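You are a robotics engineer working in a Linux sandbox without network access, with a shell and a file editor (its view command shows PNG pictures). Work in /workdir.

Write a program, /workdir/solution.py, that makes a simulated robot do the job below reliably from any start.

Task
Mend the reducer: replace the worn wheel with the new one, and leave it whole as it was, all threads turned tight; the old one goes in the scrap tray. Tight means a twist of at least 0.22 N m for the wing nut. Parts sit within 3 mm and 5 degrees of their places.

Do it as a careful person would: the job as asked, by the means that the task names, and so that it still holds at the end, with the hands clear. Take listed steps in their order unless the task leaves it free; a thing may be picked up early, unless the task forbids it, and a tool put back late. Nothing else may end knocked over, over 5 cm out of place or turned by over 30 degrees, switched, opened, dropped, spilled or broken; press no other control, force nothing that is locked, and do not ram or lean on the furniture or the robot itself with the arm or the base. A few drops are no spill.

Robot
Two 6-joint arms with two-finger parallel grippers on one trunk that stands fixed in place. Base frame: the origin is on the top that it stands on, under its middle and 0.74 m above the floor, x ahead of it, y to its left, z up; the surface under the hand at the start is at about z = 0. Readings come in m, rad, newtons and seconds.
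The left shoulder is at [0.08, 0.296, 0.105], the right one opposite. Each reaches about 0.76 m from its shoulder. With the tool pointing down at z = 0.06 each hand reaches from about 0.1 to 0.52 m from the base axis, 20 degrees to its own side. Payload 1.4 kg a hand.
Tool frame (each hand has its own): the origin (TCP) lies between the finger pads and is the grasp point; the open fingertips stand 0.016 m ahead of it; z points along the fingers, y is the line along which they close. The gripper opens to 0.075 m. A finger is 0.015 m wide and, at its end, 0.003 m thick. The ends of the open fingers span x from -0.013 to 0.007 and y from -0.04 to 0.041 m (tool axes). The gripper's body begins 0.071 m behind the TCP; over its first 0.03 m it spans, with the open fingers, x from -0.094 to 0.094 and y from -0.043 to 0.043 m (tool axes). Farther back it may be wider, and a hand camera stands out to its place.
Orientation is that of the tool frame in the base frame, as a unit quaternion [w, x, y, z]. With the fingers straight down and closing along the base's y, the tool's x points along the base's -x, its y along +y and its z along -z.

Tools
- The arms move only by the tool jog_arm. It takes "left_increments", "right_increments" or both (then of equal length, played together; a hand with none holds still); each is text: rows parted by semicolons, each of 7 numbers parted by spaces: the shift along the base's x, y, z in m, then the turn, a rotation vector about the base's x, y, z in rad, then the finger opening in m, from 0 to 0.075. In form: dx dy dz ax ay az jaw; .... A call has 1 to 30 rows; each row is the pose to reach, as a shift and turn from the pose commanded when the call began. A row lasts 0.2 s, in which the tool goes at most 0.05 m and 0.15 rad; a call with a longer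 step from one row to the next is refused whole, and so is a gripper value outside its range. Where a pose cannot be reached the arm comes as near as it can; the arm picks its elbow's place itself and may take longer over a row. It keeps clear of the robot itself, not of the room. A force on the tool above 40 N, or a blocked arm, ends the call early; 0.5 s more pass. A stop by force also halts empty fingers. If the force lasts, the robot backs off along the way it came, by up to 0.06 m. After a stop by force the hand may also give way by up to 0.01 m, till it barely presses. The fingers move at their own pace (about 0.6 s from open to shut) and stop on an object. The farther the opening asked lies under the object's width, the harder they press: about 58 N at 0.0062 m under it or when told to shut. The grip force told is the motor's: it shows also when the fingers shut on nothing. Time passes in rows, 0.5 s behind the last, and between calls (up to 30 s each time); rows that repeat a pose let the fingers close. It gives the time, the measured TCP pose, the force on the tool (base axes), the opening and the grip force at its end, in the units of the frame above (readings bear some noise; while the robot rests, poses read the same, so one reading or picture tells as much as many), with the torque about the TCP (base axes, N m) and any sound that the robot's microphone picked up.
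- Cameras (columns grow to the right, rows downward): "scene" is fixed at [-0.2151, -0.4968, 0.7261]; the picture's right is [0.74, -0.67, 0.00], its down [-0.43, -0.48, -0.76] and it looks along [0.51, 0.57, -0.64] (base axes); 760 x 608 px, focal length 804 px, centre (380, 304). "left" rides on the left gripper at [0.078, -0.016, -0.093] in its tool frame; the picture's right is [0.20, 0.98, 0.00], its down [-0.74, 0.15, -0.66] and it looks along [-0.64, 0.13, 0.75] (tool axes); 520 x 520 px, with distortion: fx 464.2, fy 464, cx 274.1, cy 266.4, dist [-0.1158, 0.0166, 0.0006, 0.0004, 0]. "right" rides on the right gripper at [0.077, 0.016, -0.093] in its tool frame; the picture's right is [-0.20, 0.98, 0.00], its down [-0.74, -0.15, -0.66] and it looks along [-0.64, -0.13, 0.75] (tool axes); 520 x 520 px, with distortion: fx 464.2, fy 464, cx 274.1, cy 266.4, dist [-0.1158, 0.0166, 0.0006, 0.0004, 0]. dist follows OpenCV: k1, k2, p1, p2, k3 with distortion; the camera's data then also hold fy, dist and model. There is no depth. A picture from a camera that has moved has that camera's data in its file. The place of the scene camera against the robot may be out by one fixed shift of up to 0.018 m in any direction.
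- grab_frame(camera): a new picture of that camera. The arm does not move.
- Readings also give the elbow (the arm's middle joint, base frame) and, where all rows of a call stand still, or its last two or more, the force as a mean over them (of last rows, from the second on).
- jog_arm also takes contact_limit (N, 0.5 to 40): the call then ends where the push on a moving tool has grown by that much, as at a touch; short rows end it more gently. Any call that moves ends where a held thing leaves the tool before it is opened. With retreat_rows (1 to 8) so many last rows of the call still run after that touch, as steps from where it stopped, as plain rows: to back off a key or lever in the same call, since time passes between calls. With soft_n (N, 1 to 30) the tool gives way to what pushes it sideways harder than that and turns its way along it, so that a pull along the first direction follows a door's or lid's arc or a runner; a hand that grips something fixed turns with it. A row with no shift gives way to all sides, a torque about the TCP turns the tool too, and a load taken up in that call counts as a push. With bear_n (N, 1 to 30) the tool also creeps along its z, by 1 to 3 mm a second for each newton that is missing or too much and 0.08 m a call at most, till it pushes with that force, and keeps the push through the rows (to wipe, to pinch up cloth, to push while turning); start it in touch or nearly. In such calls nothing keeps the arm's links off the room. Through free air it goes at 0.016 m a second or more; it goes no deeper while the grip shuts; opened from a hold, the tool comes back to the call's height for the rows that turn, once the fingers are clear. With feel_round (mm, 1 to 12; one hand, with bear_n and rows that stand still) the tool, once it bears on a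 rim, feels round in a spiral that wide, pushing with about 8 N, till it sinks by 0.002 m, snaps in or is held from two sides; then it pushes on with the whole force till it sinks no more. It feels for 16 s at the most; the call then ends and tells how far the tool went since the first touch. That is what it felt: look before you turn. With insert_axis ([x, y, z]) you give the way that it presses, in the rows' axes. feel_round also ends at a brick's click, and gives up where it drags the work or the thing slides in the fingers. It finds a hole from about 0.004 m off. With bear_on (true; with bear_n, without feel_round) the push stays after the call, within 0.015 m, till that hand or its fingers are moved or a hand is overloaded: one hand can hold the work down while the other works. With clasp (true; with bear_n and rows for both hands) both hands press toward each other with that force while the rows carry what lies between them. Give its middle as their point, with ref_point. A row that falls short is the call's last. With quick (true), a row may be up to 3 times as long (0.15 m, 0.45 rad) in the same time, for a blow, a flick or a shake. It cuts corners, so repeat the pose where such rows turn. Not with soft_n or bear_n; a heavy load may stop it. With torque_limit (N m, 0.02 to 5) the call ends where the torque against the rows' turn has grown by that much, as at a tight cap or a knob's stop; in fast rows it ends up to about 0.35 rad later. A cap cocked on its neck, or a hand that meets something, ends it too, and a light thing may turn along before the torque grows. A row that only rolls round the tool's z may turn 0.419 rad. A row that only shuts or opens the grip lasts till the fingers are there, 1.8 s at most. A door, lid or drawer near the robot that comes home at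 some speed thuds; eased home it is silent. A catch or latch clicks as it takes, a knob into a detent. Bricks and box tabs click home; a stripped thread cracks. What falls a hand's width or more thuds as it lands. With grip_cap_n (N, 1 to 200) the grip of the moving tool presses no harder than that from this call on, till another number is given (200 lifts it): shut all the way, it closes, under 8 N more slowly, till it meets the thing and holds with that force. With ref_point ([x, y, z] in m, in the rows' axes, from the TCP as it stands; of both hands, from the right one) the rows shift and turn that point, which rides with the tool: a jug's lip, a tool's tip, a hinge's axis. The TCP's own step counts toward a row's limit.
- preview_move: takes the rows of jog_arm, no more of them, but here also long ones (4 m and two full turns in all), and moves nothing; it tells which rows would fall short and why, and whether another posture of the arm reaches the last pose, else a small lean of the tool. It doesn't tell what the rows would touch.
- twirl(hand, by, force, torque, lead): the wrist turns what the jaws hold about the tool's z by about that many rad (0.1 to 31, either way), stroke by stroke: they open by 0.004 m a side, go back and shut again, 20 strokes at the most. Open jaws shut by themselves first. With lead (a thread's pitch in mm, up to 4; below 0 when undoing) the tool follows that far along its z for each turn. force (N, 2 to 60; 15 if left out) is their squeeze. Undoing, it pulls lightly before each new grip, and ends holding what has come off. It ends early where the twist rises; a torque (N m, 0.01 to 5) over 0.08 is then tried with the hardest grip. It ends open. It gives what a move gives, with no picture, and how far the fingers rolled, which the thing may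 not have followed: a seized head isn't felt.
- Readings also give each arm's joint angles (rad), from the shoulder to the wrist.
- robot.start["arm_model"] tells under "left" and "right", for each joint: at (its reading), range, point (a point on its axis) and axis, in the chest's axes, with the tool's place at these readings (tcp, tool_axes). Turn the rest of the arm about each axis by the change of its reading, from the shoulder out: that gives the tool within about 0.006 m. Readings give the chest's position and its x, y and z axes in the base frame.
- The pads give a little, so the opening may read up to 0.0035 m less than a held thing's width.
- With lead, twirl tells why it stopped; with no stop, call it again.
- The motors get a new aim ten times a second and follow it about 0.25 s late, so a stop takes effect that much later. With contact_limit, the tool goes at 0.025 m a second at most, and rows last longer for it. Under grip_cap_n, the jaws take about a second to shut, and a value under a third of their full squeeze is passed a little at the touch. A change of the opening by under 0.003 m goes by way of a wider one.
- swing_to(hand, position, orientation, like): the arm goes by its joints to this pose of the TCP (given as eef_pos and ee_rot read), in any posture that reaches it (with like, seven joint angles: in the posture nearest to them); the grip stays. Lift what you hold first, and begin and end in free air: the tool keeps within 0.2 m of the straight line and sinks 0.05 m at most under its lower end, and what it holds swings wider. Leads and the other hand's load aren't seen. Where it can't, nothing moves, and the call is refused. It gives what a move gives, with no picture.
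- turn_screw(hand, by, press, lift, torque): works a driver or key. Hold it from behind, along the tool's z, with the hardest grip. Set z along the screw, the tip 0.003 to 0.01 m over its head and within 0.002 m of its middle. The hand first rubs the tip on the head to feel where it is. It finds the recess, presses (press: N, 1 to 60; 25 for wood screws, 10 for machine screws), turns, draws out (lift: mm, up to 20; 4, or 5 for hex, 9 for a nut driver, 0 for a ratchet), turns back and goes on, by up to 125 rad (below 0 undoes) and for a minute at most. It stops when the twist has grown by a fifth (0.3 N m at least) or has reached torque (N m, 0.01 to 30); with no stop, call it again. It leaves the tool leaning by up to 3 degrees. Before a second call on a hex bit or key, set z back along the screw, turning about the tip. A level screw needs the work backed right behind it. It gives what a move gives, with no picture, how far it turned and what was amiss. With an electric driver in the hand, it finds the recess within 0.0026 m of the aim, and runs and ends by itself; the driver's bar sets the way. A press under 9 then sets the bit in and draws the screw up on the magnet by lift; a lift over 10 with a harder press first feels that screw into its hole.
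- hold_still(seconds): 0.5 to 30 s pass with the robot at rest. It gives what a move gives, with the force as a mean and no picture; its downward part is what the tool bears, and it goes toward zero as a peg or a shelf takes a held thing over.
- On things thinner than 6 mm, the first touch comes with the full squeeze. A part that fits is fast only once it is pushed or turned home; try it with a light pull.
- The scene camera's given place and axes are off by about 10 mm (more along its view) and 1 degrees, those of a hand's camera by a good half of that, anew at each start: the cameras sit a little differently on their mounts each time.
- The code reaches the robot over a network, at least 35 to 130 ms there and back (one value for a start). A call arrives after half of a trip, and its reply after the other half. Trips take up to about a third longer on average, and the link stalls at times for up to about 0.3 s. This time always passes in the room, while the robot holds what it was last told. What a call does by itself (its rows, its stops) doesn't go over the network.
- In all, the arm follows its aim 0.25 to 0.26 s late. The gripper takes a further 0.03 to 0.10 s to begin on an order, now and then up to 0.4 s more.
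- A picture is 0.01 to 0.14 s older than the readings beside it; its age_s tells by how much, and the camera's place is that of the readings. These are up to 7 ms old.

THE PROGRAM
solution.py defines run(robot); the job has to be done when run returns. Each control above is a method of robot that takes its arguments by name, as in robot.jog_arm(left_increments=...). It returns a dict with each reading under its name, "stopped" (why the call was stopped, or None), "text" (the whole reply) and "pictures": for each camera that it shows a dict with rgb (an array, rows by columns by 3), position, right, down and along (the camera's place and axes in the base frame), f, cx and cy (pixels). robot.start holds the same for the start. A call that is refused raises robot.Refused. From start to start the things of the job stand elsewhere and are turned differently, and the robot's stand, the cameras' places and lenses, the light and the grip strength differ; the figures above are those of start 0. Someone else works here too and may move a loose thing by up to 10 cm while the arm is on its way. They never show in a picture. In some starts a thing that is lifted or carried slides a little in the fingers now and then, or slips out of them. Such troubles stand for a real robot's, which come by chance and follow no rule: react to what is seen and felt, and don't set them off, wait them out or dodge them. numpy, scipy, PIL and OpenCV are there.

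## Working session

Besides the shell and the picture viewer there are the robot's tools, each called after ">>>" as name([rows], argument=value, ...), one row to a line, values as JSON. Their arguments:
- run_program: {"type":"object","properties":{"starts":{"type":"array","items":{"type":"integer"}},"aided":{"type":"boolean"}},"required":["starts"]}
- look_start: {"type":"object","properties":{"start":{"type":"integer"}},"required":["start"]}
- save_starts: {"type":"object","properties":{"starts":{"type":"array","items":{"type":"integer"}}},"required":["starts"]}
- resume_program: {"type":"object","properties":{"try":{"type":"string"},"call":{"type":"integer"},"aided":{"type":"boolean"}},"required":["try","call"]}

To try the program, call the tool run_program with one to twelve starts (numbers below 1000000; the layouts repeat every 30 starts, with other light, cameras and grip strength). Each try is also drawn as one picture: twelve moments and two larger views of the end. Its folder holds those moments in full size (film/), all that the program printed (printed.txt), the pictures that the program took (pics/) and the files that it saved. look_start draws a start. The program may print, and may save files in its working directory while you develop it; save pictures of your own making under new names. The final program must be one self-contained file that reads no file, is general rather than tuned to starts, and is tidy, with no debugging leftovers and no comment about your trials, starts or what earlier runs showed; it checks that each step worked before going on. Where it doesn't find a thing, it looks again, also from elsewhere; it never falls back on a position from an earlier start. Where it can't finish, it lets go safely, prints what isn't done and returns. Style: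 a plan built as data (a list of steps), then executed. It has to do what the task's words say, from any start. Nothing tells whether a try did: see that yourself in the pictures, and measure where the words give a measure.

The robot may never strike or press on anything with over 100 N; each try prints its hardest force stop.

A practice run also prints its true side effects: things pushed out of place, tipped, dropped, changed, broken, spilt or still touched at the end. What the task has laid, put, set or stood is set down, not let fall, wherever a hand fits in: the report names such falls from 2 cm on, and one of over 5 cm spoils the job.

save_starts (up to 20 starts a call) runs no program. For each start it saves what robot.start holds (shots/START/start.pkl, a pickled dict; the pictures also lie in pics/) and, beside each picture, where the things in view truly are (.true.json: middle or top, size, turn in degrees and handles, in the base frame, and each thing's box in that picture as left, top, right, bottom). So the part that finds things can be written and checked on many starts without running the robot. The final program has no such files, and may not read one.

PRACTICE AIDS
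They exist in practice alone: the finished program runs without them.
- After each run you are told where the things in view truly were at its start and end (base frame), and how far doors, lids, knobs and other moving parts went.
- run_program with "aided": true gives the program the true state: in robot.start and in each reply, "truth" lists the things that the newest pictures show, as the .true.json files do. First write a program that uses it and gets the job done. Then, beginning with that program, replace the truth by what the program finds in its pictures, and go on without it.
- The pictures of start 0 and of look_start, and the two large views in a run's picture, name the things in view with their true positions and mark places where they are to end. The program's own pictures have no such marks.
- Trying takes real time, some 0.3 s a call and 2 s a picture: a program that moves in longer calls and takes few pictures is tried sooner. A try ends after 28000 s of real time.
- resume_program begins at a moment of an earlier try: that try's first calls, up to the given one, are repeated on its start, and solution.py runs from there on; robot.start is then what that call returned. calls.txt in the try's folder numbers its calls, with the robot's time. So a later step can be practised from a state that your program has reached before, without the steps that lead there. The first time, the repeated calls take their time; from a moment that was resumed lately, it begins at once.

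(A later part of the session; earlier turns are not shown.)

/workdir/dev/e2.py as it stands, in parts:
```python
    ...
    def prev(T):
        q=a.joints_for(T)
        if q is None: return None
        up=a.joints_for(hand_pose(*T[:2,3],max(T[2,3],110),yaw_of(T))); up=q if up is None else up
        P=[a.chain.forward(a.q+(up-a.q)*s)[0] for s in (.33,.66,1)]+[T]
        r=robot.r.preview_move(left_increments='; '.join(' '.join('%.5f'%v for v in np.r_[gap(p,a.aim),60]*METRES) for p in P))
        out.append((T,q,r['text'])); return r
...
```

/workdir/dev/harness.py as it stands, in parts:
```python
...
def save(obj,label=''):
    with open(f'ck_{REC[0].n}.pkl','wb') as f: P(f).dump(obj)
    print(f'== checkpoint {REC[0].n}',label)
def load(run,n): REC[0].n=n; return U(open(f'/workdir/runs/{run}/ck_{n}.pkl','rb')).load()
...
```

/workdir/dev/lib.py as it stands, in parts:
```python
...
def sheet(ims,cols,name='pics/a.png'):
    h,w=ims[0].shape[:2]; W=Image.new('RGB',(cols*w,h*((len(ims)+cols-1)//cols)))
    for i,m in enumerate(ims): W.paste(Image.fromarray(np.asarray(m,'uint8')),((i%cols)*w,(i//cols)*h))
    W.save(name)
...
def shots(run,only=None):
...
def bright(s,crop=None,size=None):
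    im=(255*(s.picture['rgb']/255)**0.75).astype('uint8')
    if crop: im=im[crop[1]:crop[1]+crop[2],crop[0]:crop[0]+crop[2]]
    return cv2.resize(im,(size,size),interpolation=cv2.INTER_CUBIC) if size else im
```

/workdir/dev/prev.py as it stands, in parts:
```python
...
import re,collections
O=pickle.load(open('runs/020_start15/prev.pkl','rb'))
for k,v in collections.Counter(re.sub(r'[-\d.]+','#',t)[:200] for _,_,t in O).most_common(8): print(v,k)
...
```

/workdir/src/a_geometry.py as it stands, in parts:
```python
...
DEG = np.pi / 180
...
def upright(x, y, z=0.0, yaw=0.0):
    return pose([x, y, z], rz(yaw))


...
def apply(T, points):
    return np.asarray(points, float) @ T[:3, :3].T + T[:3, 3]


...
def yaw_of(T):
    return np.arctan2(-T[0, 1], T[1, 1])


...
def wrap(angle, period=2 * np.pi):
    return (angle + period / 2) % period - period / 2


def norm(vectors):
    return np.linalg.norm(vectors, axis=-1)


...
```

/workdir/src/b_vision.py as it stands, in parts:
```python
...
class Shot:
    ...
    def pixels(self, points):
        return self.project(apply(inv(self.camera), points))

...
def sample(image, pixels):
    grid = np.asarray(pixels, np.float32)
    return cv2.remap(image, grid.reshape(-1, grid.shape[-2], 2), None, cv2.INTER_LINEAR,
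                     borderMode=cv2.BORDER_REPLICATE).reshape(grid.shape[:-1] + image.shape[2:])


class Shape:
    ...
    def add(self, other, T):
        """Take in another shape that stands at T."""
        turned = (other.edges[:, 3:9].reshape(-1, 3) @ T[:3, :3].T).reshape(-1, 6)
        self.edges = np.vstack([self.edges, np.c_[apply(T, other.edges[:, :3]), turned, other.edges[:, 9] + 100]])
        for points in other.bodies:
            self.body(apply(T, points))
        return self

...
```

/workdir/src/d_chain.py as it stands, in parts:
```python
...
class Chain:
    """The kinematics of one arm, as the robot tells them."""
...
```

```bash
cd /workdir && cat dev/e1.py dev/e2.py; ls -la runs/018_start15 runs/018_start15/film | head -60; cat shots/0/pics/*scene*.true.json | head -80
```

```text
def main(robot):
    a=Arm(robot,'left'); c=tr('keyed shaft')[0][0]; H=upright(c[0],c[1]); CL=closed_shape()
    a.go(hand_pose(c[0]-30,c[1]+30,140,-0.6)); a.find_mount()
    for dx,dy,z,yaw in [(-30,30,140,-0.6),(-20,-30,120,0.9),(-70,0,110,0),(0,70,115,-1.57),(40,30,125,-2.3)]:
        a.go(hand_pose(c[0]+dx,c[1]+dy,z,yaw)); a.sight(a.snap(),CL,H,search=80 if z==140 else 24)
    print(a.errors[:6]/DEG,a.errors[6:9],a.errors[9:]/DEG)
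    x,y=c[:2]+STUDS[0]
    a.go(hand_pose(x,y,105,0),within=0.7); a.sight(a.snap(),CL,H); print(state(a))
    save((a,H))
    a.go(hand_pose(x,y,96,0),within=0.5); a.sight(a.snap(),CL,H); print(state(a))
    a.go(hand_pose(x,y,79,0),within=0.5); a.sight(a.snap(),CL,H); print(state(a))
    save((a,H))
    a.grip(0); print(state(a)); a.sight(a.snap(),CL,H); print(tr('wing nut'))
    a.roll(1.0,0.2); print(state(a)); a.sight(a.snap(),CL,H); print(tr('wing nut'))
    for k in range(4):
        a.grip(50); a.roll(-np.pi); print(state(a)); a.grip(0,25); print(state(a)); a.roll(np.pi); print(state(a)); a.sight(a.snap(),CL,H); print(tr('wing nut'))
    save((a,H))
    r=robot.twirl(hand='left',by=-6.28,force=20,lead=-1); a.note(r); print(state(a)); a.sight(a.snap(),CL,H); print(tr('wing nut'))
def main(robot):
    import re
    a=Arm(robot,'left'); rng=np.random.default_rng(0); out=[]
    def prev(T):
        q=a.joints_for(T)
        if q is None: return None
        up=a.joints_for(hand_pose(*T[:2,3],max(T[2,3],110),yaw_of(T))); up=q if up is None else up
        P=[a.chain.forward(a.q+(up-a.q)*s)[0] for s in (.33,.66,1)]+[T]
        r=robot.r.preview_move(left_increments='; '.join(' '.join('%.5f'%v for v in np.r_[gap(p,a.aim),60]*METRES) for p in P))
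        out.append((T,q,r['text'])); return r
    r=prev(hand_pose(190,300,20,0)); print(r)
    r=prev(hand_pose(290,300,20,0)); print(r)
    t=time.time()
    for k in range(260):
        r=rng.uniform(70,200); w=rng.uniform(-1.6,1.6); b=-.3; prev(hand_pose(a.foot[0]+r*np.cos(b),a.foot[1]+r*np.sin(b),rng.choice([15,15,50,90,140]),w+b))
    for k in range(300):
        r=rng.uniform(50,190); b=rng.uniform(-1.3,1.8); x,y=r*np.cos(b),r*np.sin(b); prev(hand_pose(x,y,rng.choice([20,37,80,130]),-1.5+rng.uniform(-1.9,1.9)))
    print(time.time()-t,a.foot); pickle.dump(out,open('prev.pkl','wb'))
runs/018_start15:
total 5612
drwxr-xr-x  4 agent agent    4096 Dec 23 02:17 .
drwxr-xr-x 23 agent agent    4096 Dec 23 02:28 ..
-rw-r--r--  1 agent agent    2900 Jan  1  1970 calls.txt
-rw-r--r--  1 agent agent    8099 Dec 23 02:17 ck_149.pkl
drwxr-xr-x  2 agent agent    4096 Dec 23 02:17 film
-rw-r--r--  1 agent agent 1081429 Jan  1  1970 film.png
-rw-r--r--  1 agent agent   70130 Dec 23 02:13 fit_0103_01_hand.jpg
-rw-r--r--  1 agent agent   73839 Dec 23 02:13 fit_0103_02_sight.jpg
drwxr-xr-x  2 agent agent    4096 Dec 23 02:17 pics
-rw-r--r--  1 agent agent    1549 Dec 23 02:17 printed.txt
-rw-r--r--  1 agent agent 4437637 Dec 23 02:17 shots.pkl
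-rw-r--r--  1 agent agent   35981 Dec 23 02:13 solution.py

runs/018_start15/film:
total 3292
drwxr-xr-x 2 agent agent   4096 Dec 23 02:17 .
drwxr-xr-x 4 agent agent   4096 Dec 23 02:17 ..
-rw-r--r-- 1 agent agent 286462 Jan  1  1970 00_157s.png
-rw-r--r-- 1 agent agent 275959 Jan  1  1970 01_165s.png
-rw-r--r-- 1 agent agent 275959 Jan  1  1970 02_165s.png
-rw-r--r-- 1 agent agent 277203 Jan  1  1970 03_174s.png
-rw-r--r-- 1 agent agent 276969 Jan  1  1970 04_184s.png
-rw-r--r-- 1 agent agent 277161 Jan  1  1970 05_194s.png
-rw-r--r-- 1 agent agent 277161 Jan  1  1970 06_194s.png
-rw-r--r-- 1 agent agent 277267 Jan  1  1970 07_209s.png
-rw-r--r-- 1 agent agent 277384 Jan  1  1970 08_220s.png
-rw-r--r-- 1 agent agent 277225 Jan  1  1970 09_235s.png
-rw-r--r-- 1 agent agent 277225 Jan  1  1970 10_235s.png
-rw-r--r-- 1 agent agent 286903 Jan  1  1970 11_246s.png
{"time_s": 0.0, "things": [{"name": "keyed shaft", "centre": [0.22, 0.15, 0.047], "size": [0.022, 0.022, 0.086], "yaw": -180.0, "tilt": 0, "foot_top_z": [0.004, 0.09], "box": [262, 296, 275, 315]}, {"name": "new wheel", "centre": [0.069, 0.161, 0.016], "size": [0.062, 0.062, 0.032], "yaw": 97.0, "tilt": 0, "foot_top_z": [0.0, 0.032], "box": [138, 376, 192, 423]}, {"name": "side cover", "centre": [0.22, 0.15, 0.061], "size": [0.104, 0.104, 0.026], "yaw": -90.0, "tilt": 0, "foot_top_z": [0.048, 0.074], "box": [215, 286, 325, 360]}, {"name": "wing nut", "centre": [0.18, 0.19, 0.069], "size": [0.036, 0.014, 0.022], "yaw": -90.0, "tilt": 0, "foot_top_z": [0.058, 0.08], "box": [214, 298, 233, 321]}, {"name": "wing nut", "centre": [0.26, 0.11, 0.069], "size": [0.036, 0.014, 0.022], "yaw": -90.0, "tilt": 0, "foot_top_z": [0.058, 0.08], "box": [304, 301, 324, 325]}, {"name": "scrap tray", "top": [0.194, -0.069, 0.004], "size":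 [0.114, 0.144], "yaw": 83.0}, {"name": "leaflet", "centre": [0.49, 0.27, 0.133], "size": [0.42, 0.193, 0.265], "yaw": -88.0, "tilt": 0, "foot_top_z": [0.0, 0.265], "box": [235, 50, 516, 328]}, {"name": "reducer housing", "centre": [0.227, 0.14, 0.036], "size": [0.133, 0.118, 0.071], "yaw": -90.0, "tilt": 0, "foot_top_z": [0.0, 0.071], "box": [216, 291, 349, 391]}, {"name": "scrap tray", "centre": [0.194, -0.069, 0.018], "size": [0.13, 0.16, 0.035], "yaw": 83.0, "tilt": 0, "foot_top_z": [0.0, 0.035], "box": [280, 381, 461, 530]}]}
```

View /workdir/start0/pics/000_scene.png

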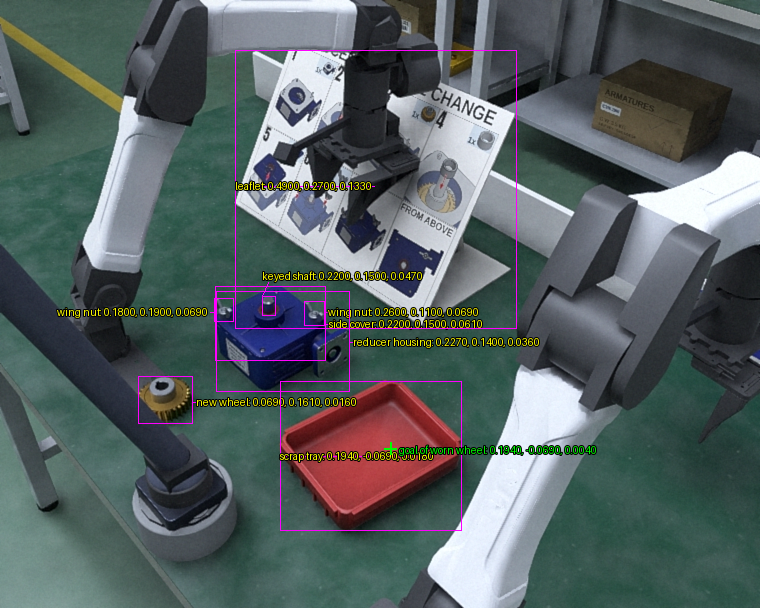

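View /workdir/start0/pics/000_left.png

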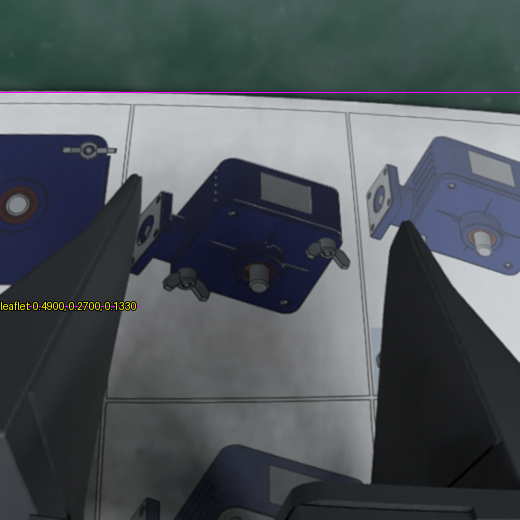

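```bash
cd /workdir && for r in 011 012 013 014 015 016 017 018 019 020; do echo "=== $r"; sed -n '/^def main/,$p' runs/${r}_start15/solution.py; done
```

```text
=== 011
def main(robot):
    a,H,z=load('010_start15',79); CL=closed_shape()
    x,y=apply(H,[*STUDS[0],0])[:2]
    for k in range(17):
        a.go(*[hand_pose(x,y,z,w) for w in np.linspace(1.04,-2.1,9)[1:]],32.,*[hand_pose(x,y,z+.5*(i+1)/8,w) for i,w in enumerate(np.linspace(-2.1,1.04,9)[1:])],46.,quick=True,free=False); z+=.5
        s=a.snap(); print(k,z,state(a),tr('wing nut')[0])
        save((a,H,z))
        if tr('wing nut')[0][0][2]<z-12: break
=== 012
def main(robot):
    a,H,z=load('010_start15',79); CL=closed_shape()
    x,y=apply(H,[*STUDS[0],0])[:2]; z=80
    def arc(w0,w1,z0,z1):
        n=int(np.ceil(abs(w1-w0)/0.4)); return [hand_pose(x,y,z0+(z1-z0)*s,w0+(w1-w0)*s) for s in np.arange(1,n+1)/n]
    a.go(*arc(1.04,-48*DEG,84,z),within=1)
    a.go(9.); a.snap(); print(state(a))
    a.go(*arc(-48*DEG,1.04,z,z),44.,free=False)
    for k in range(17):
        a.go(*arc(1.04,-2.1,z,z),9.,*arc(-2.1,1.04,z,z+.5),44.,quick=True,free=False); z+=.5
        s=a.snap(); print(k,z,state(a),tr('wing nut')[0])
        save((a,H,z))
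        if tr('wing nut')[0][0][2]<z-8: break
=== 013
def main(robot):
    a,H,z=load('012_start15',89); CL=closed_shape()
    x,y=apply(H,[*STUDS[0],0])[:2]
    def arc(w0,w1,z0,z1):
        n=int(np.ceil(abs(w1-w0)/0.4)); return [hand_pose(x,y,z0+(z1-z0)*s,w0+(w1-w0)*s) for s in np.arange(1,n+1)/n]
    w=54*DEG
    a.go(hand_pose(x,y,81,w),within=0.6); a.snap()
    a.go(7.); a.snap(); print(state(a))
    for z in (85,92,105):
        a.go(hand_pose(x,y,z,w),pace=5); a.sight(a.snap(),CL,H); print(state(a),tr('wing nut')[0])
    save((a,H))
    a.go(hand_pose(150,245,105,0),hand_pose(190,255,40,0),within=1); a.snap(); print(state(a),tr('wing nut'))
    a.drive([a.joints_for(hand_pose(190,255,10,0))],pace=3,free=False,contact_limit=3); a.snap(); print(state(a),tr('wing nut'))
    a.go(44.); a.snap(); print(state(a),tr('wing nut'))
    a.go(hand_pose(190,255,60,0)); a.snap()
    a.go(hand_pose(190,255,110,0)); a.snap()
    save((a,H))
    x,y=apply(H,[*STUDS[1],0])[:2]
    w=-np.pi/2
    a.go(hand_pose(x,y,110,w),hand_pose(x,y,100,w),within=1); a.sight(a.snap(),CL,H)
    z=75
    a.go(hand_pose(x,y,z,w),within=0.7); a.sight(a.snap(),CL,H); print(state(a),a.q)
    save((a,H))
    a.go(0.,*arc(w,0.8,z,z+.4),44.,free=False); z+=.4
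    for k in range(13):
        a.go(*arc(.8,.8-np.pi,z,z),9.,*arc(.8-np.pi,.8,z,z+.5),44.,quick=True,free=False); z=min(z+.5,80.5)
        if k>8: a.snap(); print(k,z,state(a),tr('wing nut'))
    save((a,H))
=== 014
def main(robot):
    a,H=load('013_start15',135); CL=closed_shape(); c=H[:3,3]
    x,y=apply(H,[*STUDS[1],0])[:2]
    w=28*DEG
    a.go(hand_pose(x,y,81,w),within=0.6)
    a.go(7.,hand_pose(x,y,92,w),pace=5); a.go(hand_pose(x,y,125,w),hand_pose(200,200,125,0),hand_pose(190,310,110,0),hand_pose(190,310,30,0),within=1); a.snap(); print(state(a),tr('wing nut'))
    a.go(hand_pose(190,310,15,0),pace=5,free=False); a.snap(); print(state(a),tr('wing nut'))
    a.go(60.,hand_pose(190,310,50,0)); a.snap(); print(tr('wing nut'))
    w=-45*DEG
    a.go(hand_pose(190,310,120,0),hand_pose(c[0],c[1],120,w),within=1); a.sight(a.snap(),CL,H)
    a.go(hand_pose(c[0],c[1],76,w),within=.6); a.sight(a.snap(),CL,H)
    save((a,H))
    a.go(0.); print(state(a)); a.sight(a.snap(),CL,H)
    for z in (80,86,95,110,130):
        a.go(hand_pose(c[0],c[1],z,w),pace=4); a.snap(); print(state(a),tr('side cover'),tr('keyed shaft'))
    save((a,H))
    a.go(hand_pose(300,290,130,w),hand_pose(300,290,45,w),within=1); a.snap(); print(state(a),tr('side cover'))
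    a.go(hand_pose(300,290,25,w),pace=4,free=False); a.snap(); print(state(a),tr('side cover'))
    a.go(75.,hand_pose(300,290,70,w)); a.snap(); print(state(a),tr('side cover'))
    a.go(hand_pose(300,290,130,w)); a.snap()
    for dx,dy,z,yaw in [(-30,30,140,-0.6),(-20,-30,120,0.9),(-70,0,110,0),(0,70,115,-1.57),(40,30,125,-2.3),(30,0,110,0),(0,-30,110,-1.57),(0,30,110,1.2),(0,0,110,0)]:
        a.go(hand_pose(c[0]+dx,c[1]+dy,z,yaw)); a.snap()
    for t in REC[0].truth: print(t)
    save((a,H))
=== 015
def main(robot):
    a,H=load('014_start15',203); c=H[:3,3]; x,y=c[:2]
    w=-45*DEG
    a.go(36.,hand_pose(x,y,110,w),within=1); a.go(hand_pose(x,y,67,w),within=.6); a.snap()
    a.go(17.); print(state(a)); a.snap()
    a.go(hand_pose(x,y,118,w),pace=6); a.snap(); print(state(a),tr('steel spacer'),tr('keyed shaft'))
    a.go(hand_pose(115,110,118,-1.3),hand_pose(115,110,30,-1.3),within=1); a.snap()
    a.go(hand_pose(115,110,15,-1.3),pace=4,free=False); a.snap(); print(state(a),tr('steel spacer'))
    a.go(45.,hand_pose(115,110,50,-1.3)); a.snap(); a.go(hand_pose(115,110,115,-1.3)); a.snap()
    a.go(38.,hand_pose(x,y,115,w),within=1); a.snap(); a.go(hand_pose(x,y,75,w),within=.6); a.snap(); a.go(hand_pose(x,y,54.5,w),within=.6); a.snap()
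    save((a,H))
    a.go(0.); print(state(a)); a.snap()
    for z in (60,70,85,110,138):
        a.go(hand_pose(x,y,z,w),pace=4); a.snap(); print(state(a),tr('worn wheel'),tr('keyed shaft'))
    save((a,H))
    a.go(hand_pose(200,20,130,-.3),hand_pose(174,-99,95,0),within=1.5); a.snap(); print(state(a),tr('worn wheel'))
    a.go(hand_pose(174,-99,55,0)); a.snap(); a.go(hand_pose(174,-99,38,0),pace=4,free=False); print(state(a))
    a.go(60.,hand_pose(174,-99,95,0)); a.snap(); print(tr('worn wheel'))
    a.go(75.,hand_pose(174,-30,130,-1.2)); a.snap()
    for dx,dy,z,yaw in [(-20,-30,120,0.9),(-30,30,140,-0.6),(-40,0,110,0),(0,40,110,-1.57),(30,20,115,-2.4),(0,0,110,-.78),(0,0,75,0)]:
        a.go(hand_pose(x+dx,y+dy,z,yaw)); a.snap()
    a.go(hand_pose(x,y,120,0))
    for dx,dy,z,yaw in [(0,0,120,0),(0,0,70,0),(10,0,55,0.6),(0,0,55,-1),(0,10,55,-2)]:
        a.go(hand_pose(344+dx,152+dy,z,yaw)); a.snap()
    save((a,H))
=== 016
def main(robot):
    a,H=load('015_start15',289); W=wheel_shape(1.89,.95); a.snap()
    held=pick(a,W,TT('new wheel'),24,37,-128*DEG,50,0)
    def at(z,dyaw=0,dx=0): return H@upright(dx,0,z,np.pi+dyaw*DEG)@inv(held)
    a.go(raised(a.tool,100),at(102))
    s,held=inhand(a,W,held,24); a.sight(s,HS,H,[(W,inv(a.mount)@held)]); print(pst(a,held),tr('new wheel'))
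    a.go(at(93),within=.6); s,held=inhand(a,W,held,24); a.sight(s,HS,H,[(W,inv(a.mount)@held)]); print(pst(a,held),tr('new wheel'))
    save((a,H,held))
    for z in (84,60,44,30,14):
        a.go(at(z),pace=4,free=False); a.snap(); print(z,pst(a,held),tr('new wheel'),tr('keyed shaft'))
        if z==44: save((a,H,held))
    a.go(37.,raised(a.tool,65),pace=8); a.snap(); print(tr('new wheel'),tr('keyed shaft'))
    save((a,H,held))
    W=spacer_shape()
    held=pick(a,W,TT('steel spacer'),10,17.5,-1.3,40,17)
    def at(z,dyaw=0,dx=0): return H@upright(dx,0,z,-np.pi/2+dyaw*DEG)@inv(held)
    a.go(raised(a.tool,100),at(102))
    s,held=inhand(a,W,held,10); a.sight(s,HS,H,[(W,inv(a.mount)@held)]); print(pst(a,held),tr('steel spacer'))
    a.go(at(93),within=.6)
    save((a,H,held))
    for z in (84,46):
        a.go(at(z),pace=4,free=False); a.snap(); print(z,pst(a,held),tr('steel spacer'))
    a.go(37.,raised(a.tool,55),pace=8); a.snap()
    W=cover_shape()
    held=pick(a,W,TT('side cover'),15,28,-45*DEG,60,0)
    a.go(raised(a.tool,100),at(102))
    s,held=inhand(a,W,held,15); a.sight(s,HS,H,[(W,inv(a.mount)@held)]); print(pst(a,held),tr('side cover'))
    a.go(at(93),within=.6)
    save((a,H,held))
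    for z in (84,70,60,44):
        a.go(at(z),pace=4,free=False); a.snap(); print(z,pst(a,held),tr('side cover'))
    a.go(55.,raised(a.tool,45),pace=8); a.sight(a.snap(),CL,H)
    save((a,H,held))
=== 017
def main(robot):
    a,H,held=load('016_start15',361); W=nut_shape(); a.go(hand_pose(191,255,120,0)); a.snap()
    held=pick(a,W,TT('wing nut'),12,17,-3*DEG,44,7)
    x,y=apply(H,[*STUDS[0],0])[:2]
    def at(z,w): return upright(x,y,z,w)@inv(held)
    def arc(w0,w1,z0,z1):
        n=int(np.ceil(abs(w1-w0)/0.4)); return [hand_pose(x,y,z0+(z1-z0)*s,w0+(w1-w0)*s) for s in np.arange(1,n+1)/n]
    a.go(raised(a.tool,85),at(82,1.04))
    s,held=inhand(a,W,held,12); a.sight(s,CL,H,[(W,inv(a.mount)@held)])
    a.go(at(74,1.04),within=.5); print(pst(a,held))
    save((a,H,held))
    a.go(at(62,1.04),pace=3,free=False); a.snap(); print(pst(a,held),tr('wing nut')[0])
    z=81
    a.go(*arc(1.04,-2.1,z-2,z-2),44.,quick=True,free=False); a.snap(); print(tr('wing nut')[0])
    for k in range(9):
        z-=.5
        a.go(*arc(-2.1,1.04,z,z),9.,*arc(1.04,-2.1,z,z-.5),44.,quick=True,free=False)
        a.snap(); print(k,tr('wing nut')[0])
    save((a,H,z))
=== 018
def main(robot):
    a,H=load('013_start15',100); W=nut_shape(); a.go(7.); a.snap()
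    held=inv(a.tool)@TT('wing nut')
    x,y=apply(H,[*STUDS[0],0])[:2]
    def at(z,w): return upright(x,y,z,w)@inv(held)
    def arc(w0,w1,z0,z1):
        n=int(np.ceil(abs(w1-w0)/0.4)); return [hand_pose(x,y,z0+(z1-z0)*s,w0+(w1-w0)*s) for s in np.arange(1,n+1)/n]
    s,held=inhand(a,W,held,12); a.sight(s,CL,H,[(W,inv(a.mount)@held)])
    for dx in (1,-1.5,2,-2.5,0):
        a.go(upright(dx,0)@at(74,0),within=.5); print(pst(a,held))
        a.go(upright(dx,0)@at(67,0),pace=3,free=False); print('  down',pst(a,held))
        if dx: a.go(upright(dx/2,0)@at(78,0),pace=3,free=False)
    a.go(at(61,0),pace=3,free=False); a.snap(); print(pst(a,held),tr('wing nut')[0])
    z=81
    a.go(*arc(0,-2.1,z-2,z-2),44.,quick=True,free=False); a.snap(); print(tr('wing nut')[0])
    for k in range(9):
        z-=.5
        a.go(*arc(-2.1,1.04,z,z),9.,*arc(1.04,-2.1,z,z-.5),44.,quick=True,free=False)
        a.snap(); print(k,tr('wing nut')[0])
    save((a,H,z))
=== 019
def main(robot):
    a,H,z=load('018_start15',149)
    x,y=apply(H,[*STUDS[0],0])[:2]
    def arc(w0,w1,z0,z1):
        n=int(np.ceil(abs(w1-w0)/0.4)); return [hand_pose(x,y,z0+(z1-z0)*s,w0+(w1-w0)*s) for s in np.arange(1,n+1)/n]
    def lag(): return 1000*(a.chain.solve(a.aim,a.q)-a.q-a.droop)[5]
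    for k in range(4):
        z=max(75.5,z-.5)
        a.go(44.,*arc(-2.1,1.04,z,z),0.,quick=True,free=False); w=1.04; step=.3
        while w>-2.1:
            w=max(w-step,-2.1); a.go(hand_pose(x,y,z,w),free=False)
            if abs(lag())>20 or step<.3:
                step=.06; a.snap(); print(k,'%.0f hand %.1f lag %.0f M %s w %.1f'%(w/DEG,yaw_of(a.tool)/DEG,lag(),a.moment,a.width),tr('wing nut')[0][0][2],tr('wing nut')[0][1],tr('reducer housing')[0][1])
                if abs(a.moment[2])>1.3 or 'crack' in a.reply['text'] or abs(tr('reducer housing')[0][1]+90)>8: return
            else: print(k,'%.0f lag %.0f M %.2f'%(w/DEG,lag(),a.moment[2]),end='; ')
=== 020
def main(robot):
    import re
    a=Arm(robot,'left'); rng=np.random.default_rng(0); out=[]
    def prev(T):
        q=a.joints_for(T)
        if q is None: return None
        up=a.joints_for(hand_pose(*T[:2,3],max(T[2,3],110),yaw_of(T))); up=q if up is None else up
        P=[a.chain.forward(a.q+(up-a.q)*s)[0] for s in (.33,.66,1)]+[T]
        r=robot.r.preview_move(left_increments='; '.join(' '.join('%.5f'%v for v in np.r_[gap(p,a.aim),60]*METRES) for p in P))
        out.append((T,q,r['text'])); return r
    r=prev(hand_pose(190,300,20,0)); print(r)
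    r=prev(hand_pose(290,300,20,0)); print(r)
    t=time.time()
    for k in range(260):
        r=rng.uniform(70,200); w=rng.uniform(-1.6,1.6); b=-.3; prev(hand_pose(a.foot[0]+r*np.cos(b),a.foot[1]+r*np.sin(b),rng.choice([15,15,50,90,140]),w+b))
    for k in range(300):
        r=rng.uniform(50,190); b=rng.uniform(-1.3,1.8); x,y=r*np.cos(b),r*np.sin(b); prev(hand_pose(x,y,rng.choice([20,37,80,130]),-1.5+rng.uniform(-1.9,1.9)))
    print(time.time()-t,a.foot); pickle.dump(out,open('prev.pkl','wb'))
```

```bash
cd /workdir && python3 - <<'E'
import json,glob,pickle,numpy as np
for k in range(30):
    th={}
    for f in glob.glob(f'shots/{k}/pics/*.true.json'):
        for t in json.load(open(f))['things']:
            if 'centre' in t: th[t['name']]=t
    st=pickle.load(open(f'shots/{k}/start.pkl','rb'))
    def g(n): 
        return '(%4d,%4d,%4d)'%(th[n]['centre'][0]*1000,th[n]['centre'][1]*1000,th[n]['yaw']) if n in th else '      ?         '
    print(k,'H',g('side cover'),'W',g('new wheel'),'T',g('scrap tray'),'L',g('leaflet'),np.round(np.array(st['left_eef_pos'])*1000).astype(int),np.round(np.array(st['right_eef_pos'])*1000).astype(int), np.round(np.array(st['pictures']['scene']['position'])*1000).astype(int),[n for n in th if n not in ('side cover','new wheel','scrap tray','leaflet','keyed shaft','wing nut','reducer housing')])
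E
```

```text
0 H ( 220, 150, -90) W (  69, 161,  97) T ( 194, -69,  83) L ( 490, 270, -88) [387 221 127] [ 397 -296  127] [-215 -497  726] []
1 H ( 220,  50, -90) W (  57,-101,-148) T ( 203,-211, -95) L ( 518,  91, -95) [392 296 122] [ 397 -295  124] [-293 -429  668] []
2 H ( 220, 150, -90) W ( 108, -20,-165) T ( 281,-206, -91) L ( 432, 109, -91) [304 296 132] [ 398 -295  124] [-306 -838  819] []
3 H ( 170, 150, -90) W ( 247,  10, 159) T ( 225,-121, -98) L ( 456,  88, -87) [305 296 122] [ 396 -296  124] [-211 -455  767] []
4 H ( 220,-150, -90) W (  51,-132,-146) T ( 114,-508, -87) L ( 462,-235, -89) [397 296 128] [ 304 -296  127] [-127  360  931] []
5 H ( 220, -50, -90) W ( 108, 109,  20) T ( 256,-239, -19) L ( 512, -98,-101) [396 296 128] [ 305 -296  127] [ 55 477 800] []
6 H ( 220,  50, -90) W (  92,-121, 174) T ( 221,-252, -92) L ( 518,  33, -85) [397 296 120] [ 397 -296  124] [-697  975  994] []
7 H ( 220, 150, -90) W (  85,  90,  47) T ( 203,-103, -73) L ( 473, 246,-104) [305 296 128] [ 393 -296  126] [-383 -461  605] []
8 H ( 220,-150, -90) W ( 318,  -2, -90) T ( 189,-511,-103) L ( 544, -83, -93) [396 295 121] [ 397 -295  124] [-154  659 1091] []
9 H ( 220, 150, -90) W (  98, 160, 131) T ( 177, -79, 141) L ( 503, 209,-104) [398 295 128] [ 397 -296  124] [-336 -413  706] []
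10 H ( 220, 150, -90) W ( 199,  12, 126) T ( 336,-199,-123) L ( 465, 170,-100) [305 296 134] [ 399 -296  125] [-587 -522  892] []
11 H ( 170, 200, -90) W ( 141,  10, -69) T ( 289,-135, -74) L ( 406, 234,-100) [304 296 126] [ 396 -296  126] [-304 -472  694] []
12 H ( 220, 150, -90) W ( 256, -17,-101) T ( 226,-175, -95) L ( 432, 176, -89) [306 295 125] [ 397 -296  124] [-278 -545 1104] []
13 H ( 220,  50, -90) W ( 256,-101,  32) T ( 309,-249, -89) L ( 473, 137, -81) [304 296 131] [ 398 -296  124] [-341  594  305] []
14 H ( 220,  50, -90) W (  78, -78,-171) T ( 247,-281, -61) L ( 451, 134, -91) [303 298 143] [ 398 -296  131] [-295 -828  908] []
15 H ( 220, 150, -90) W ( 344, 152,   9) T ( 174, -99, 100) L ( 539, 143, -88) [398 296 118] [ 398 -296  124] [-348 -683  984] []
16 H ( 220, 150, -90) W ( 282,   0,  49) T ( 311,-201, -91) L ( 491, 252, -74) [306 296 122] [ 398 -295  124] [-291  355  768] []
17 H ( 220,-150, -90) W ( 162, -23,  53) T ( 185,-517,-123) L ( 514,-207, -86) [393 296 124] [ 396 -296  125] [-397  674 1520] []
18 H ( 220,  50, -90) W ( 200, -91, 124) T ( 304,-261, -82) L ( 545, 126, -88) [396 296 122] [ 396 -296  125] [-186 -719 1050] []
19 H ( 220, 150, -90) W ( 335, -15, 113) T ( 337,-194,-105) L ( 505, 205, -91) [397 296 121] [ 398 -296  124] [-206  541  740] []
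20 H ( 220, 100, -90) W ( 251, -71,-124) T ( 216,-239, -78) L ( 542, 185, -94) [396 295 121] [ 398 -295  124] [-177 -385  855] []
21 H ( 220, 150, -90) W ( 344, 147,  28) T ( 167,-137,-112) L ( 532,  30, -97) [398 295 112] [ 398 -295  123] [-336 -462  562] []
22 H ( 220,  50, -90) W ( 277,-136, 131) T ( 235,-310, -59) L ( 496, 150, -84) [387 221 130] [ 397 -296  124] [-158 -503  826] []
23 H ( 220,  50, -90) W (  63, 155,  44) T ( 254,-185,  46) L ( 551,  84, -92) [396 296 124] [ 392 -296  127] [-420  732  828] []
24 H ( 220, 150, -90) W ( 141,  -3, 110) T ( 214,-205,-106) L ( 431, 116, -89) [304 296 132] [ 397 -296  124] [-286 -769  916] []
25 H ( 220, 150, -90) W ( 286, -18,  18) T ( 278,-195,-116) L ( 527, 208, -84) [396 296 120] [ 397 -296  124] [-93 420 870] []
26 H ( 220, 150, -90) W       ?          T ( 259,-210, -63) L ( 483, 147, -80) [304 296 129] [ 396 -295  125] [ -274 -1028   412] []
27 H ( 220, 150, -90) W ( 190, 298,  60) T ( 311,-212, -53) L ( 545, 107, -91) [396 295 121] [ 396 -296  124] [-488 -980 1161] []
28 H ( 220, 100, -90) W ( 305, -27,  -1) T ( 320,-201, -81) L ( 509, 115, -82) [396 296 140] [ 397 -296  124] [-1173   978  1358] []
29 H ( 220, 150, -90) W ( 310, -26,  51) T ( 357,-187, -61) L ( 488, 201, -91) [396 296 135] [ 398 -296  124] [-171 -475  735] []
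```

```bash
cd /workdir && cat > /tmp/v.py <<'E'
exec(open('dev/lib.py').read())
ims=[]
for k in (4,6,11,13,26,28):
    st=pickle.load(open(f'shots/{k}/start.pkl','rb')); ims.append(cv2.resize(np.asarray(st['pictures']['scene']['rgb']),(570,456),interpolation=cv2.INTER_AREA))
sheet(ims,3)
E
python3 /tmp/v.py
```

```text
(no output)
```

View /workdir/pics/a.png

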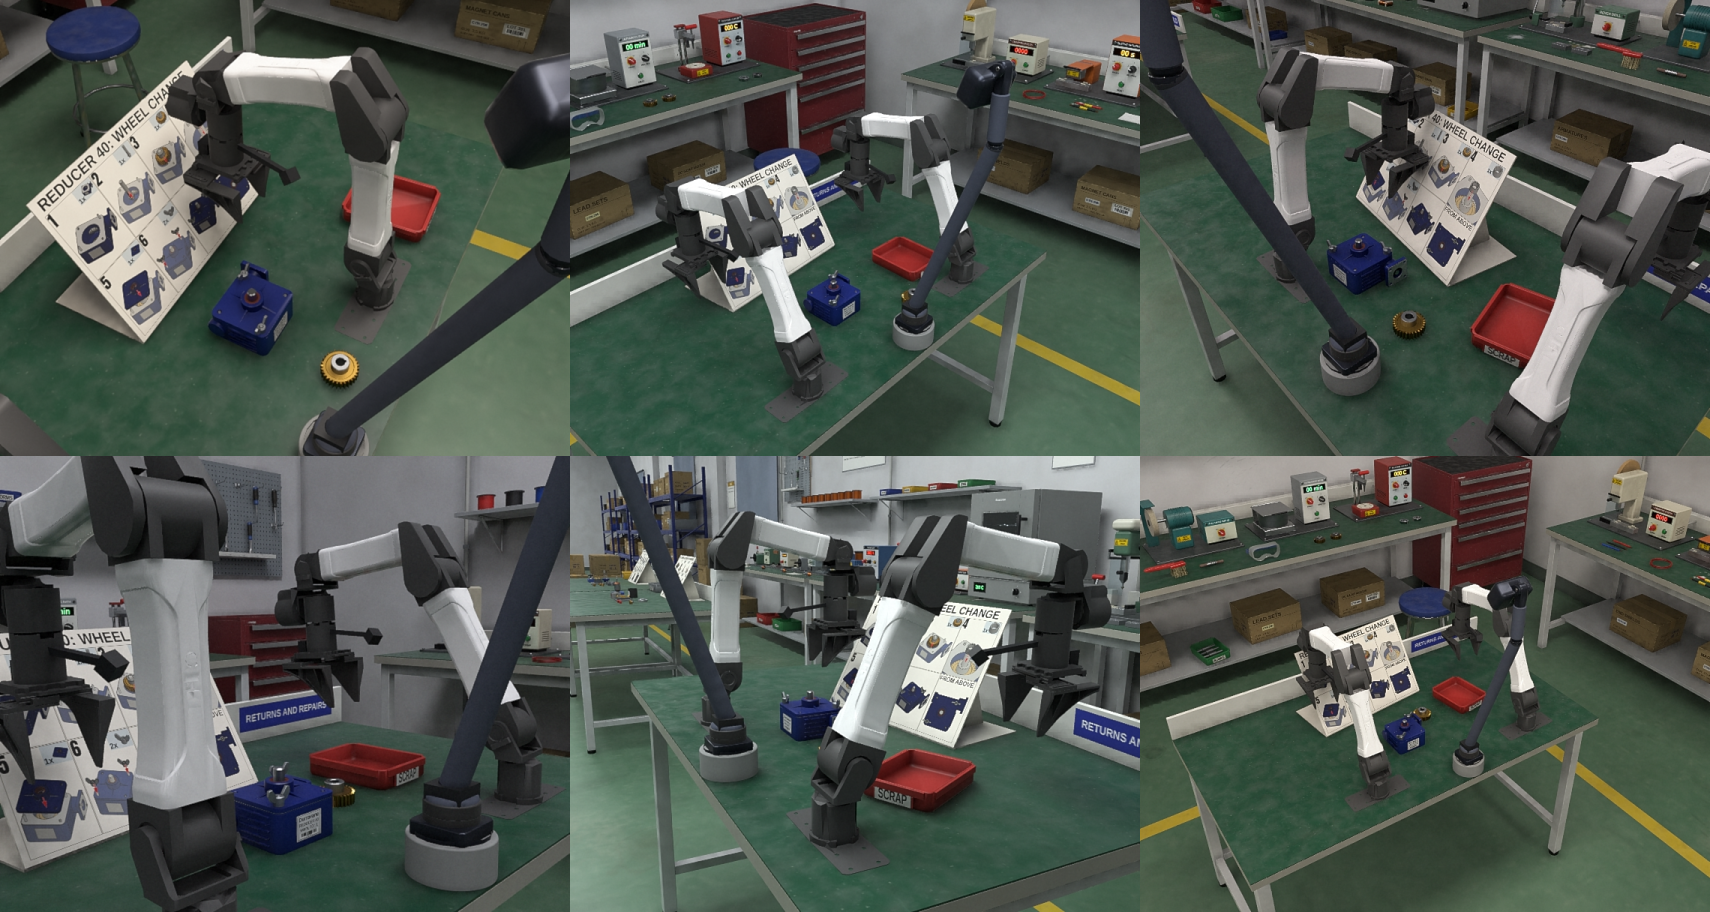

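```bash
cd /workdir && cat > /tmp/v.py <<'E'
exec(open('dev/lib.py').read())
S=shots('015_start15')
ks=sorted(S); print(ks)
ims=[]
for k in ks[:30]:
    im=bright(S[k],size=260).copy(); cv2.putText(im,str(k),(5,20),0,0.6,(255,255,0),2); ims.append(im)
sheet(ims,6,'pics/b.png')
E
python3 /tmp/v.py
```

```text
[211, 213, 215, 220, 222, 224, 226, 230, 236, 241, 243, 245, 247, 249, 251, 253, 257, 259, 262, 264, 266, 268, 270, 272, 274, 276, 278, 281, 283, 285, 287, 289]
```

View /workdir/pics/b.png

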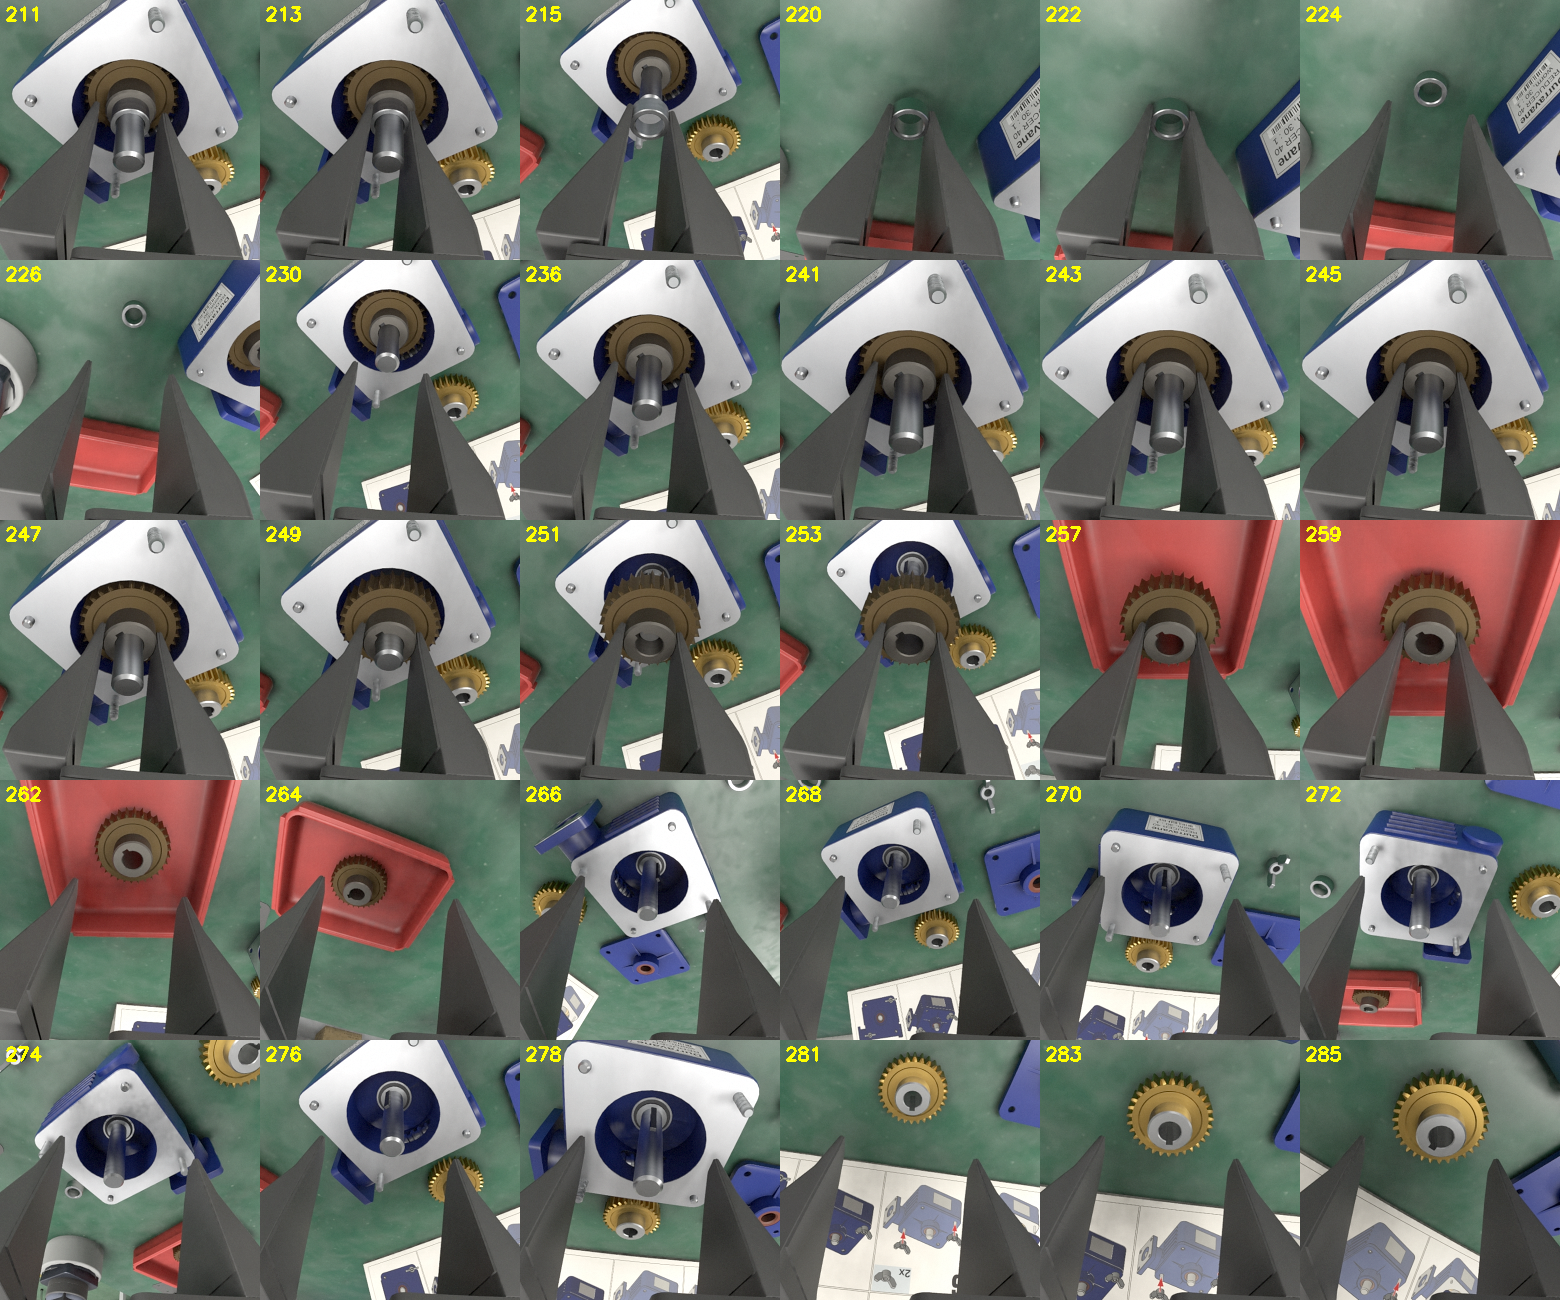

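```bash
cd /workdir && cat > /tmp/v.py <<'E'
exec(open('dev/lib.py').read())
S=shots('015_start15',[264,262])
s=S[264]
t=[t for t in s.truth if t['name']=='scrap tray' and 'centre' in t][0]; print(t)
T=upright(t['centre'][0]*1000,t['centre'][1]*1000,0,t['yaw']*DEG)
g=np.mgrid[-100:100:0.25,-100:100:0.25].transpose(1,2,0)
P=apply(T,np.concatenate([g,np.full(g.shape[:2]+(1,),35.)],2))
im=sample(s.picture['rgb'].astype(np.float32),s.pixels(P))
im=(255*(im/255)**.8).astype('uint8').copy()
for v in range(-100,100,10):
    k=int((v+100)*4); im[k,:8]=255; im[:8,k]=255
cv2.rectangle(im,(80,140),(720,660),(255,255,0),1)
sheet([im],1)
out=pickle.load(open('runs/020_start15/prev.pkl','rb'))
import re,collections
c=collections.Counter(re.sub(r'\d+\.\d+','#',o[2]) for o in out)
for k,v in c.most_common(12): print(v,repr(k))
E
python3 /tmp/v.py
```

```text
{'name': 'scrap tray', 'centre': [0.174, -0.099, 0.018], 'size': [0.13, 0.16, 0.035], 'yaw': 100.0, 'tilt': 0, 'foot_top_z': [0.0, 0.035]}
313 'every row is in reach'
42 "left hand would fall short: row 3, 4 (row 3: the arm would meet the robot's body; short by # m and # rad; no clear posture reaches the last pose from here)"
42 "left hand would fall short: row 4 (row 4: the arm would meet the robot's body; short by # m and # rad; no clear posture reaches the last pose from here; it does with the tool turned by [-#, #, #] rad about the base axes)"
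35 "left hand would fall short: row 3, 4 (row 3: the arm would meet the robot's body; short by # m and # rad; no clear posture reaches the last pose from here; it does with the tool turned by [-#, #, #] rad about the base axes)"
22 "left hand would fall short: row 4 (row 4: the arm would meet the robot's body; short by # m and # rad; no clear posture reaches the last pose from here)"
16 "left hand would fall short: row 4 (row 4: the arm would meet the robot's body; short by # m and # rad; no clear posture reaches the last pose from here; it does with the tool turned by [#, #, #] rad about the base axes)"
15 "left hand would fall short: row 3, 4 (row 3: the arm would meet the robot's body; short by # m and # rad; no clear posture reaches the last pose from here; it does with the tool turned by [-#, -#, #] rad about the base axes)"
12 "left hand would fall short: row 3, 4 (row 3: the arm would meet the robot's body; short by # m and # rad; no clear posture reaches the last pose from here; it does with the tool turned by [#, #, #] rad about the base axes)"
10 'left hand would fall short: row 3, 4 (row 3: joint 6 at its end (1 is at the shoulder); short by # m and # rad; another posture of the arm reaches the last pose)'
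4 'left hand would fall short: row 3, 4 (row 3: joint 6 at its end (1 is at the shoulder); short by # m and # rad; no clear posture reaches the last pose from here)'
3 "left hand would fall short: row 4 (row 4: the arm would meet the robot's body; short by # m and # rad; another posture of the arm reaches the last pose)"
3 "left hand would fall short: row 4 (row 4: the arm would meet the robot's body; short by # m and # rad; no clear posture reaches the last pose from here; it does with the tool turned by [-#, -#, #] rad about the base axes)"
```

View /workdir/pics/a.png

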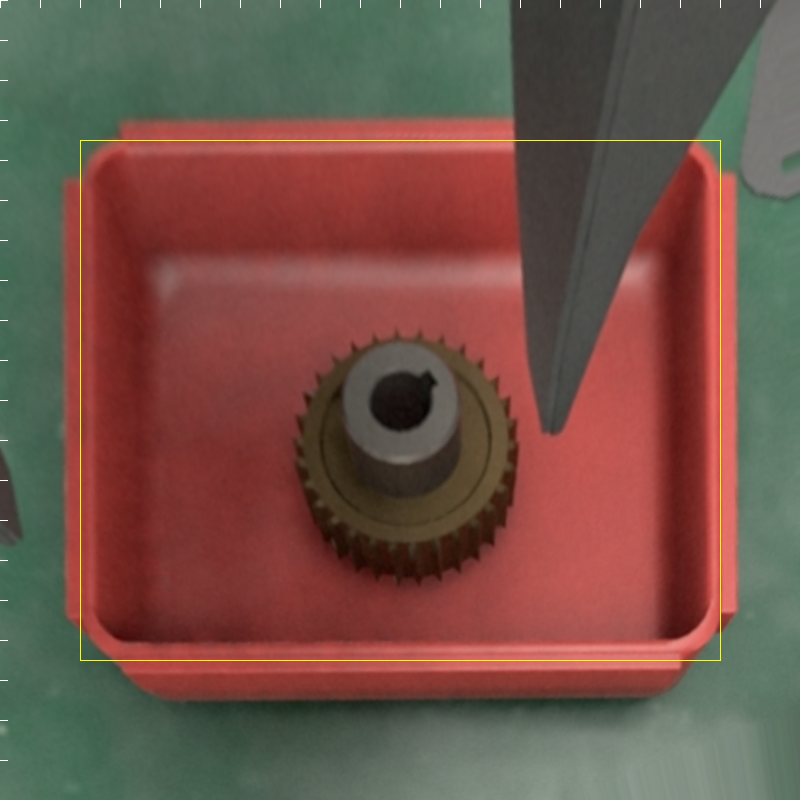

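```bash
cd /workdir && cat > /tmp/v.py <<'E'
exec(open('dev/lib.py').read())
import json
sz=set()
for f in glob.glob('shots/*/pics/*scene*.true.json'):
    for t in json.load(open(f))['things']:
        if 'centre' in t: sz.add((t['name'],tuple(t['size'])))
print(sorted(sz))
out=pickle.load(open('runs/020_start15/prev.pkl','rb'))
st=pickle.load(open('shots/15/start.pkl','rb')); foot=Chain(st,'left').points[0,:2]; print(foot,Chain(st,'right').points[0,:2])
for z in (50,90,140):
    rows=[]
    for T,q,t in out:
        d=T[:2,3]-foot
        if abs(T[2,3]-z)<.1 and abs(np.arctan2(d[1],d[0])+.3)<.01 and norm(d)<140: rows.append((int(norm(d)),round(wrap(yaw_of(T)+.3),1),'ok' if 'every' in t else 'X'))
    print(z,' '.join('%d/%.1f:%s'%r for r in sorted(rows)))
s=pickle.load(open('shots/12/start.pkl','rb'))
E
python3 /tmp/v.py; python3 - <<'E'
import pickle,cv2,numpy as np
from PIL import Image
st=pickle.load(open('/workdir/shots/21/start.pkl','rb'))
im=np.asarray(st['pictures']['scene']['rgb'])
Image.fromarray(cv2.resize(im[40:340,300:700],None,fx=3,fy=3,interpolation=cv2.INTER_CUBIC)).save('/workdir/pics/a.png')
E
```

```text
[('keyed shaft', (0.022, 0.022, 0.086)), ('leaflet', (0.42, 0.193, 0.265)), ('new wheel', (0.062, 0.062, 0.032)), ('reducer housing', (0.133, 0.118, 0.071)), ('scrap tray', (0.13, 0.16, 0.035)), ('side cover', (0.104, 0.104, 0.026)), ('wing nut', (0.036, 0.014, 0.022))]
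[ 59.8 300.1] [  59.8 -299.9]
50 71/0.7:X 72/0.3:X 73/-1.1:X 79/0.1:X 80/1.2:X 81/1.5:X 94/-1.4:X 95/-0.2:X 95/0.9:X 98/-1.4:X 98/0.2:X 98/0.8:X 103/-1.4:X 103/-1.1:X 108/-0.2:X 110/-0.7:X 110/0.7:ok 113/-0.3:X 116/0.4:ok 119/0.2:X 119/0.7:ok 120/-1.4:X 120/0.4:ok 121/1.6:X 124/0.1:X 125/-0.2:X 135/0.8:ok
90 70/-1.0:X 72/0.8:X 80/1.1:X 84/0.4:ok 92/-0.3:X 92/0.2:ok 95/0.1:X 95/0.2:ok 99/-1.4:X 99/-0.4:X 110/-0.0:X 114/1.6:X 116/0.2:ok 117/-0.5:ok 117/0.2:ok 119/-0.6:ok 123/0.4:ok 127/0.3:ok 135/-1.0:ok 137/-0.1:ok
140 112/-1.0:ok 114/-0.8:ok 114/-0.2:ok 117/-1.3:ok 122/-1.0:ok 123/1.0:ok 123/1.1:ok 124/-0.4:ok 124/1.2:ok 125/1.1:ok 128/-0.3:ok 128/1.2:ok 129/0.8:ok 131/1.2:ok 132/-1.0:ok 132/-0.9:ok 132/1.0:ok 133/1.6:ok
```

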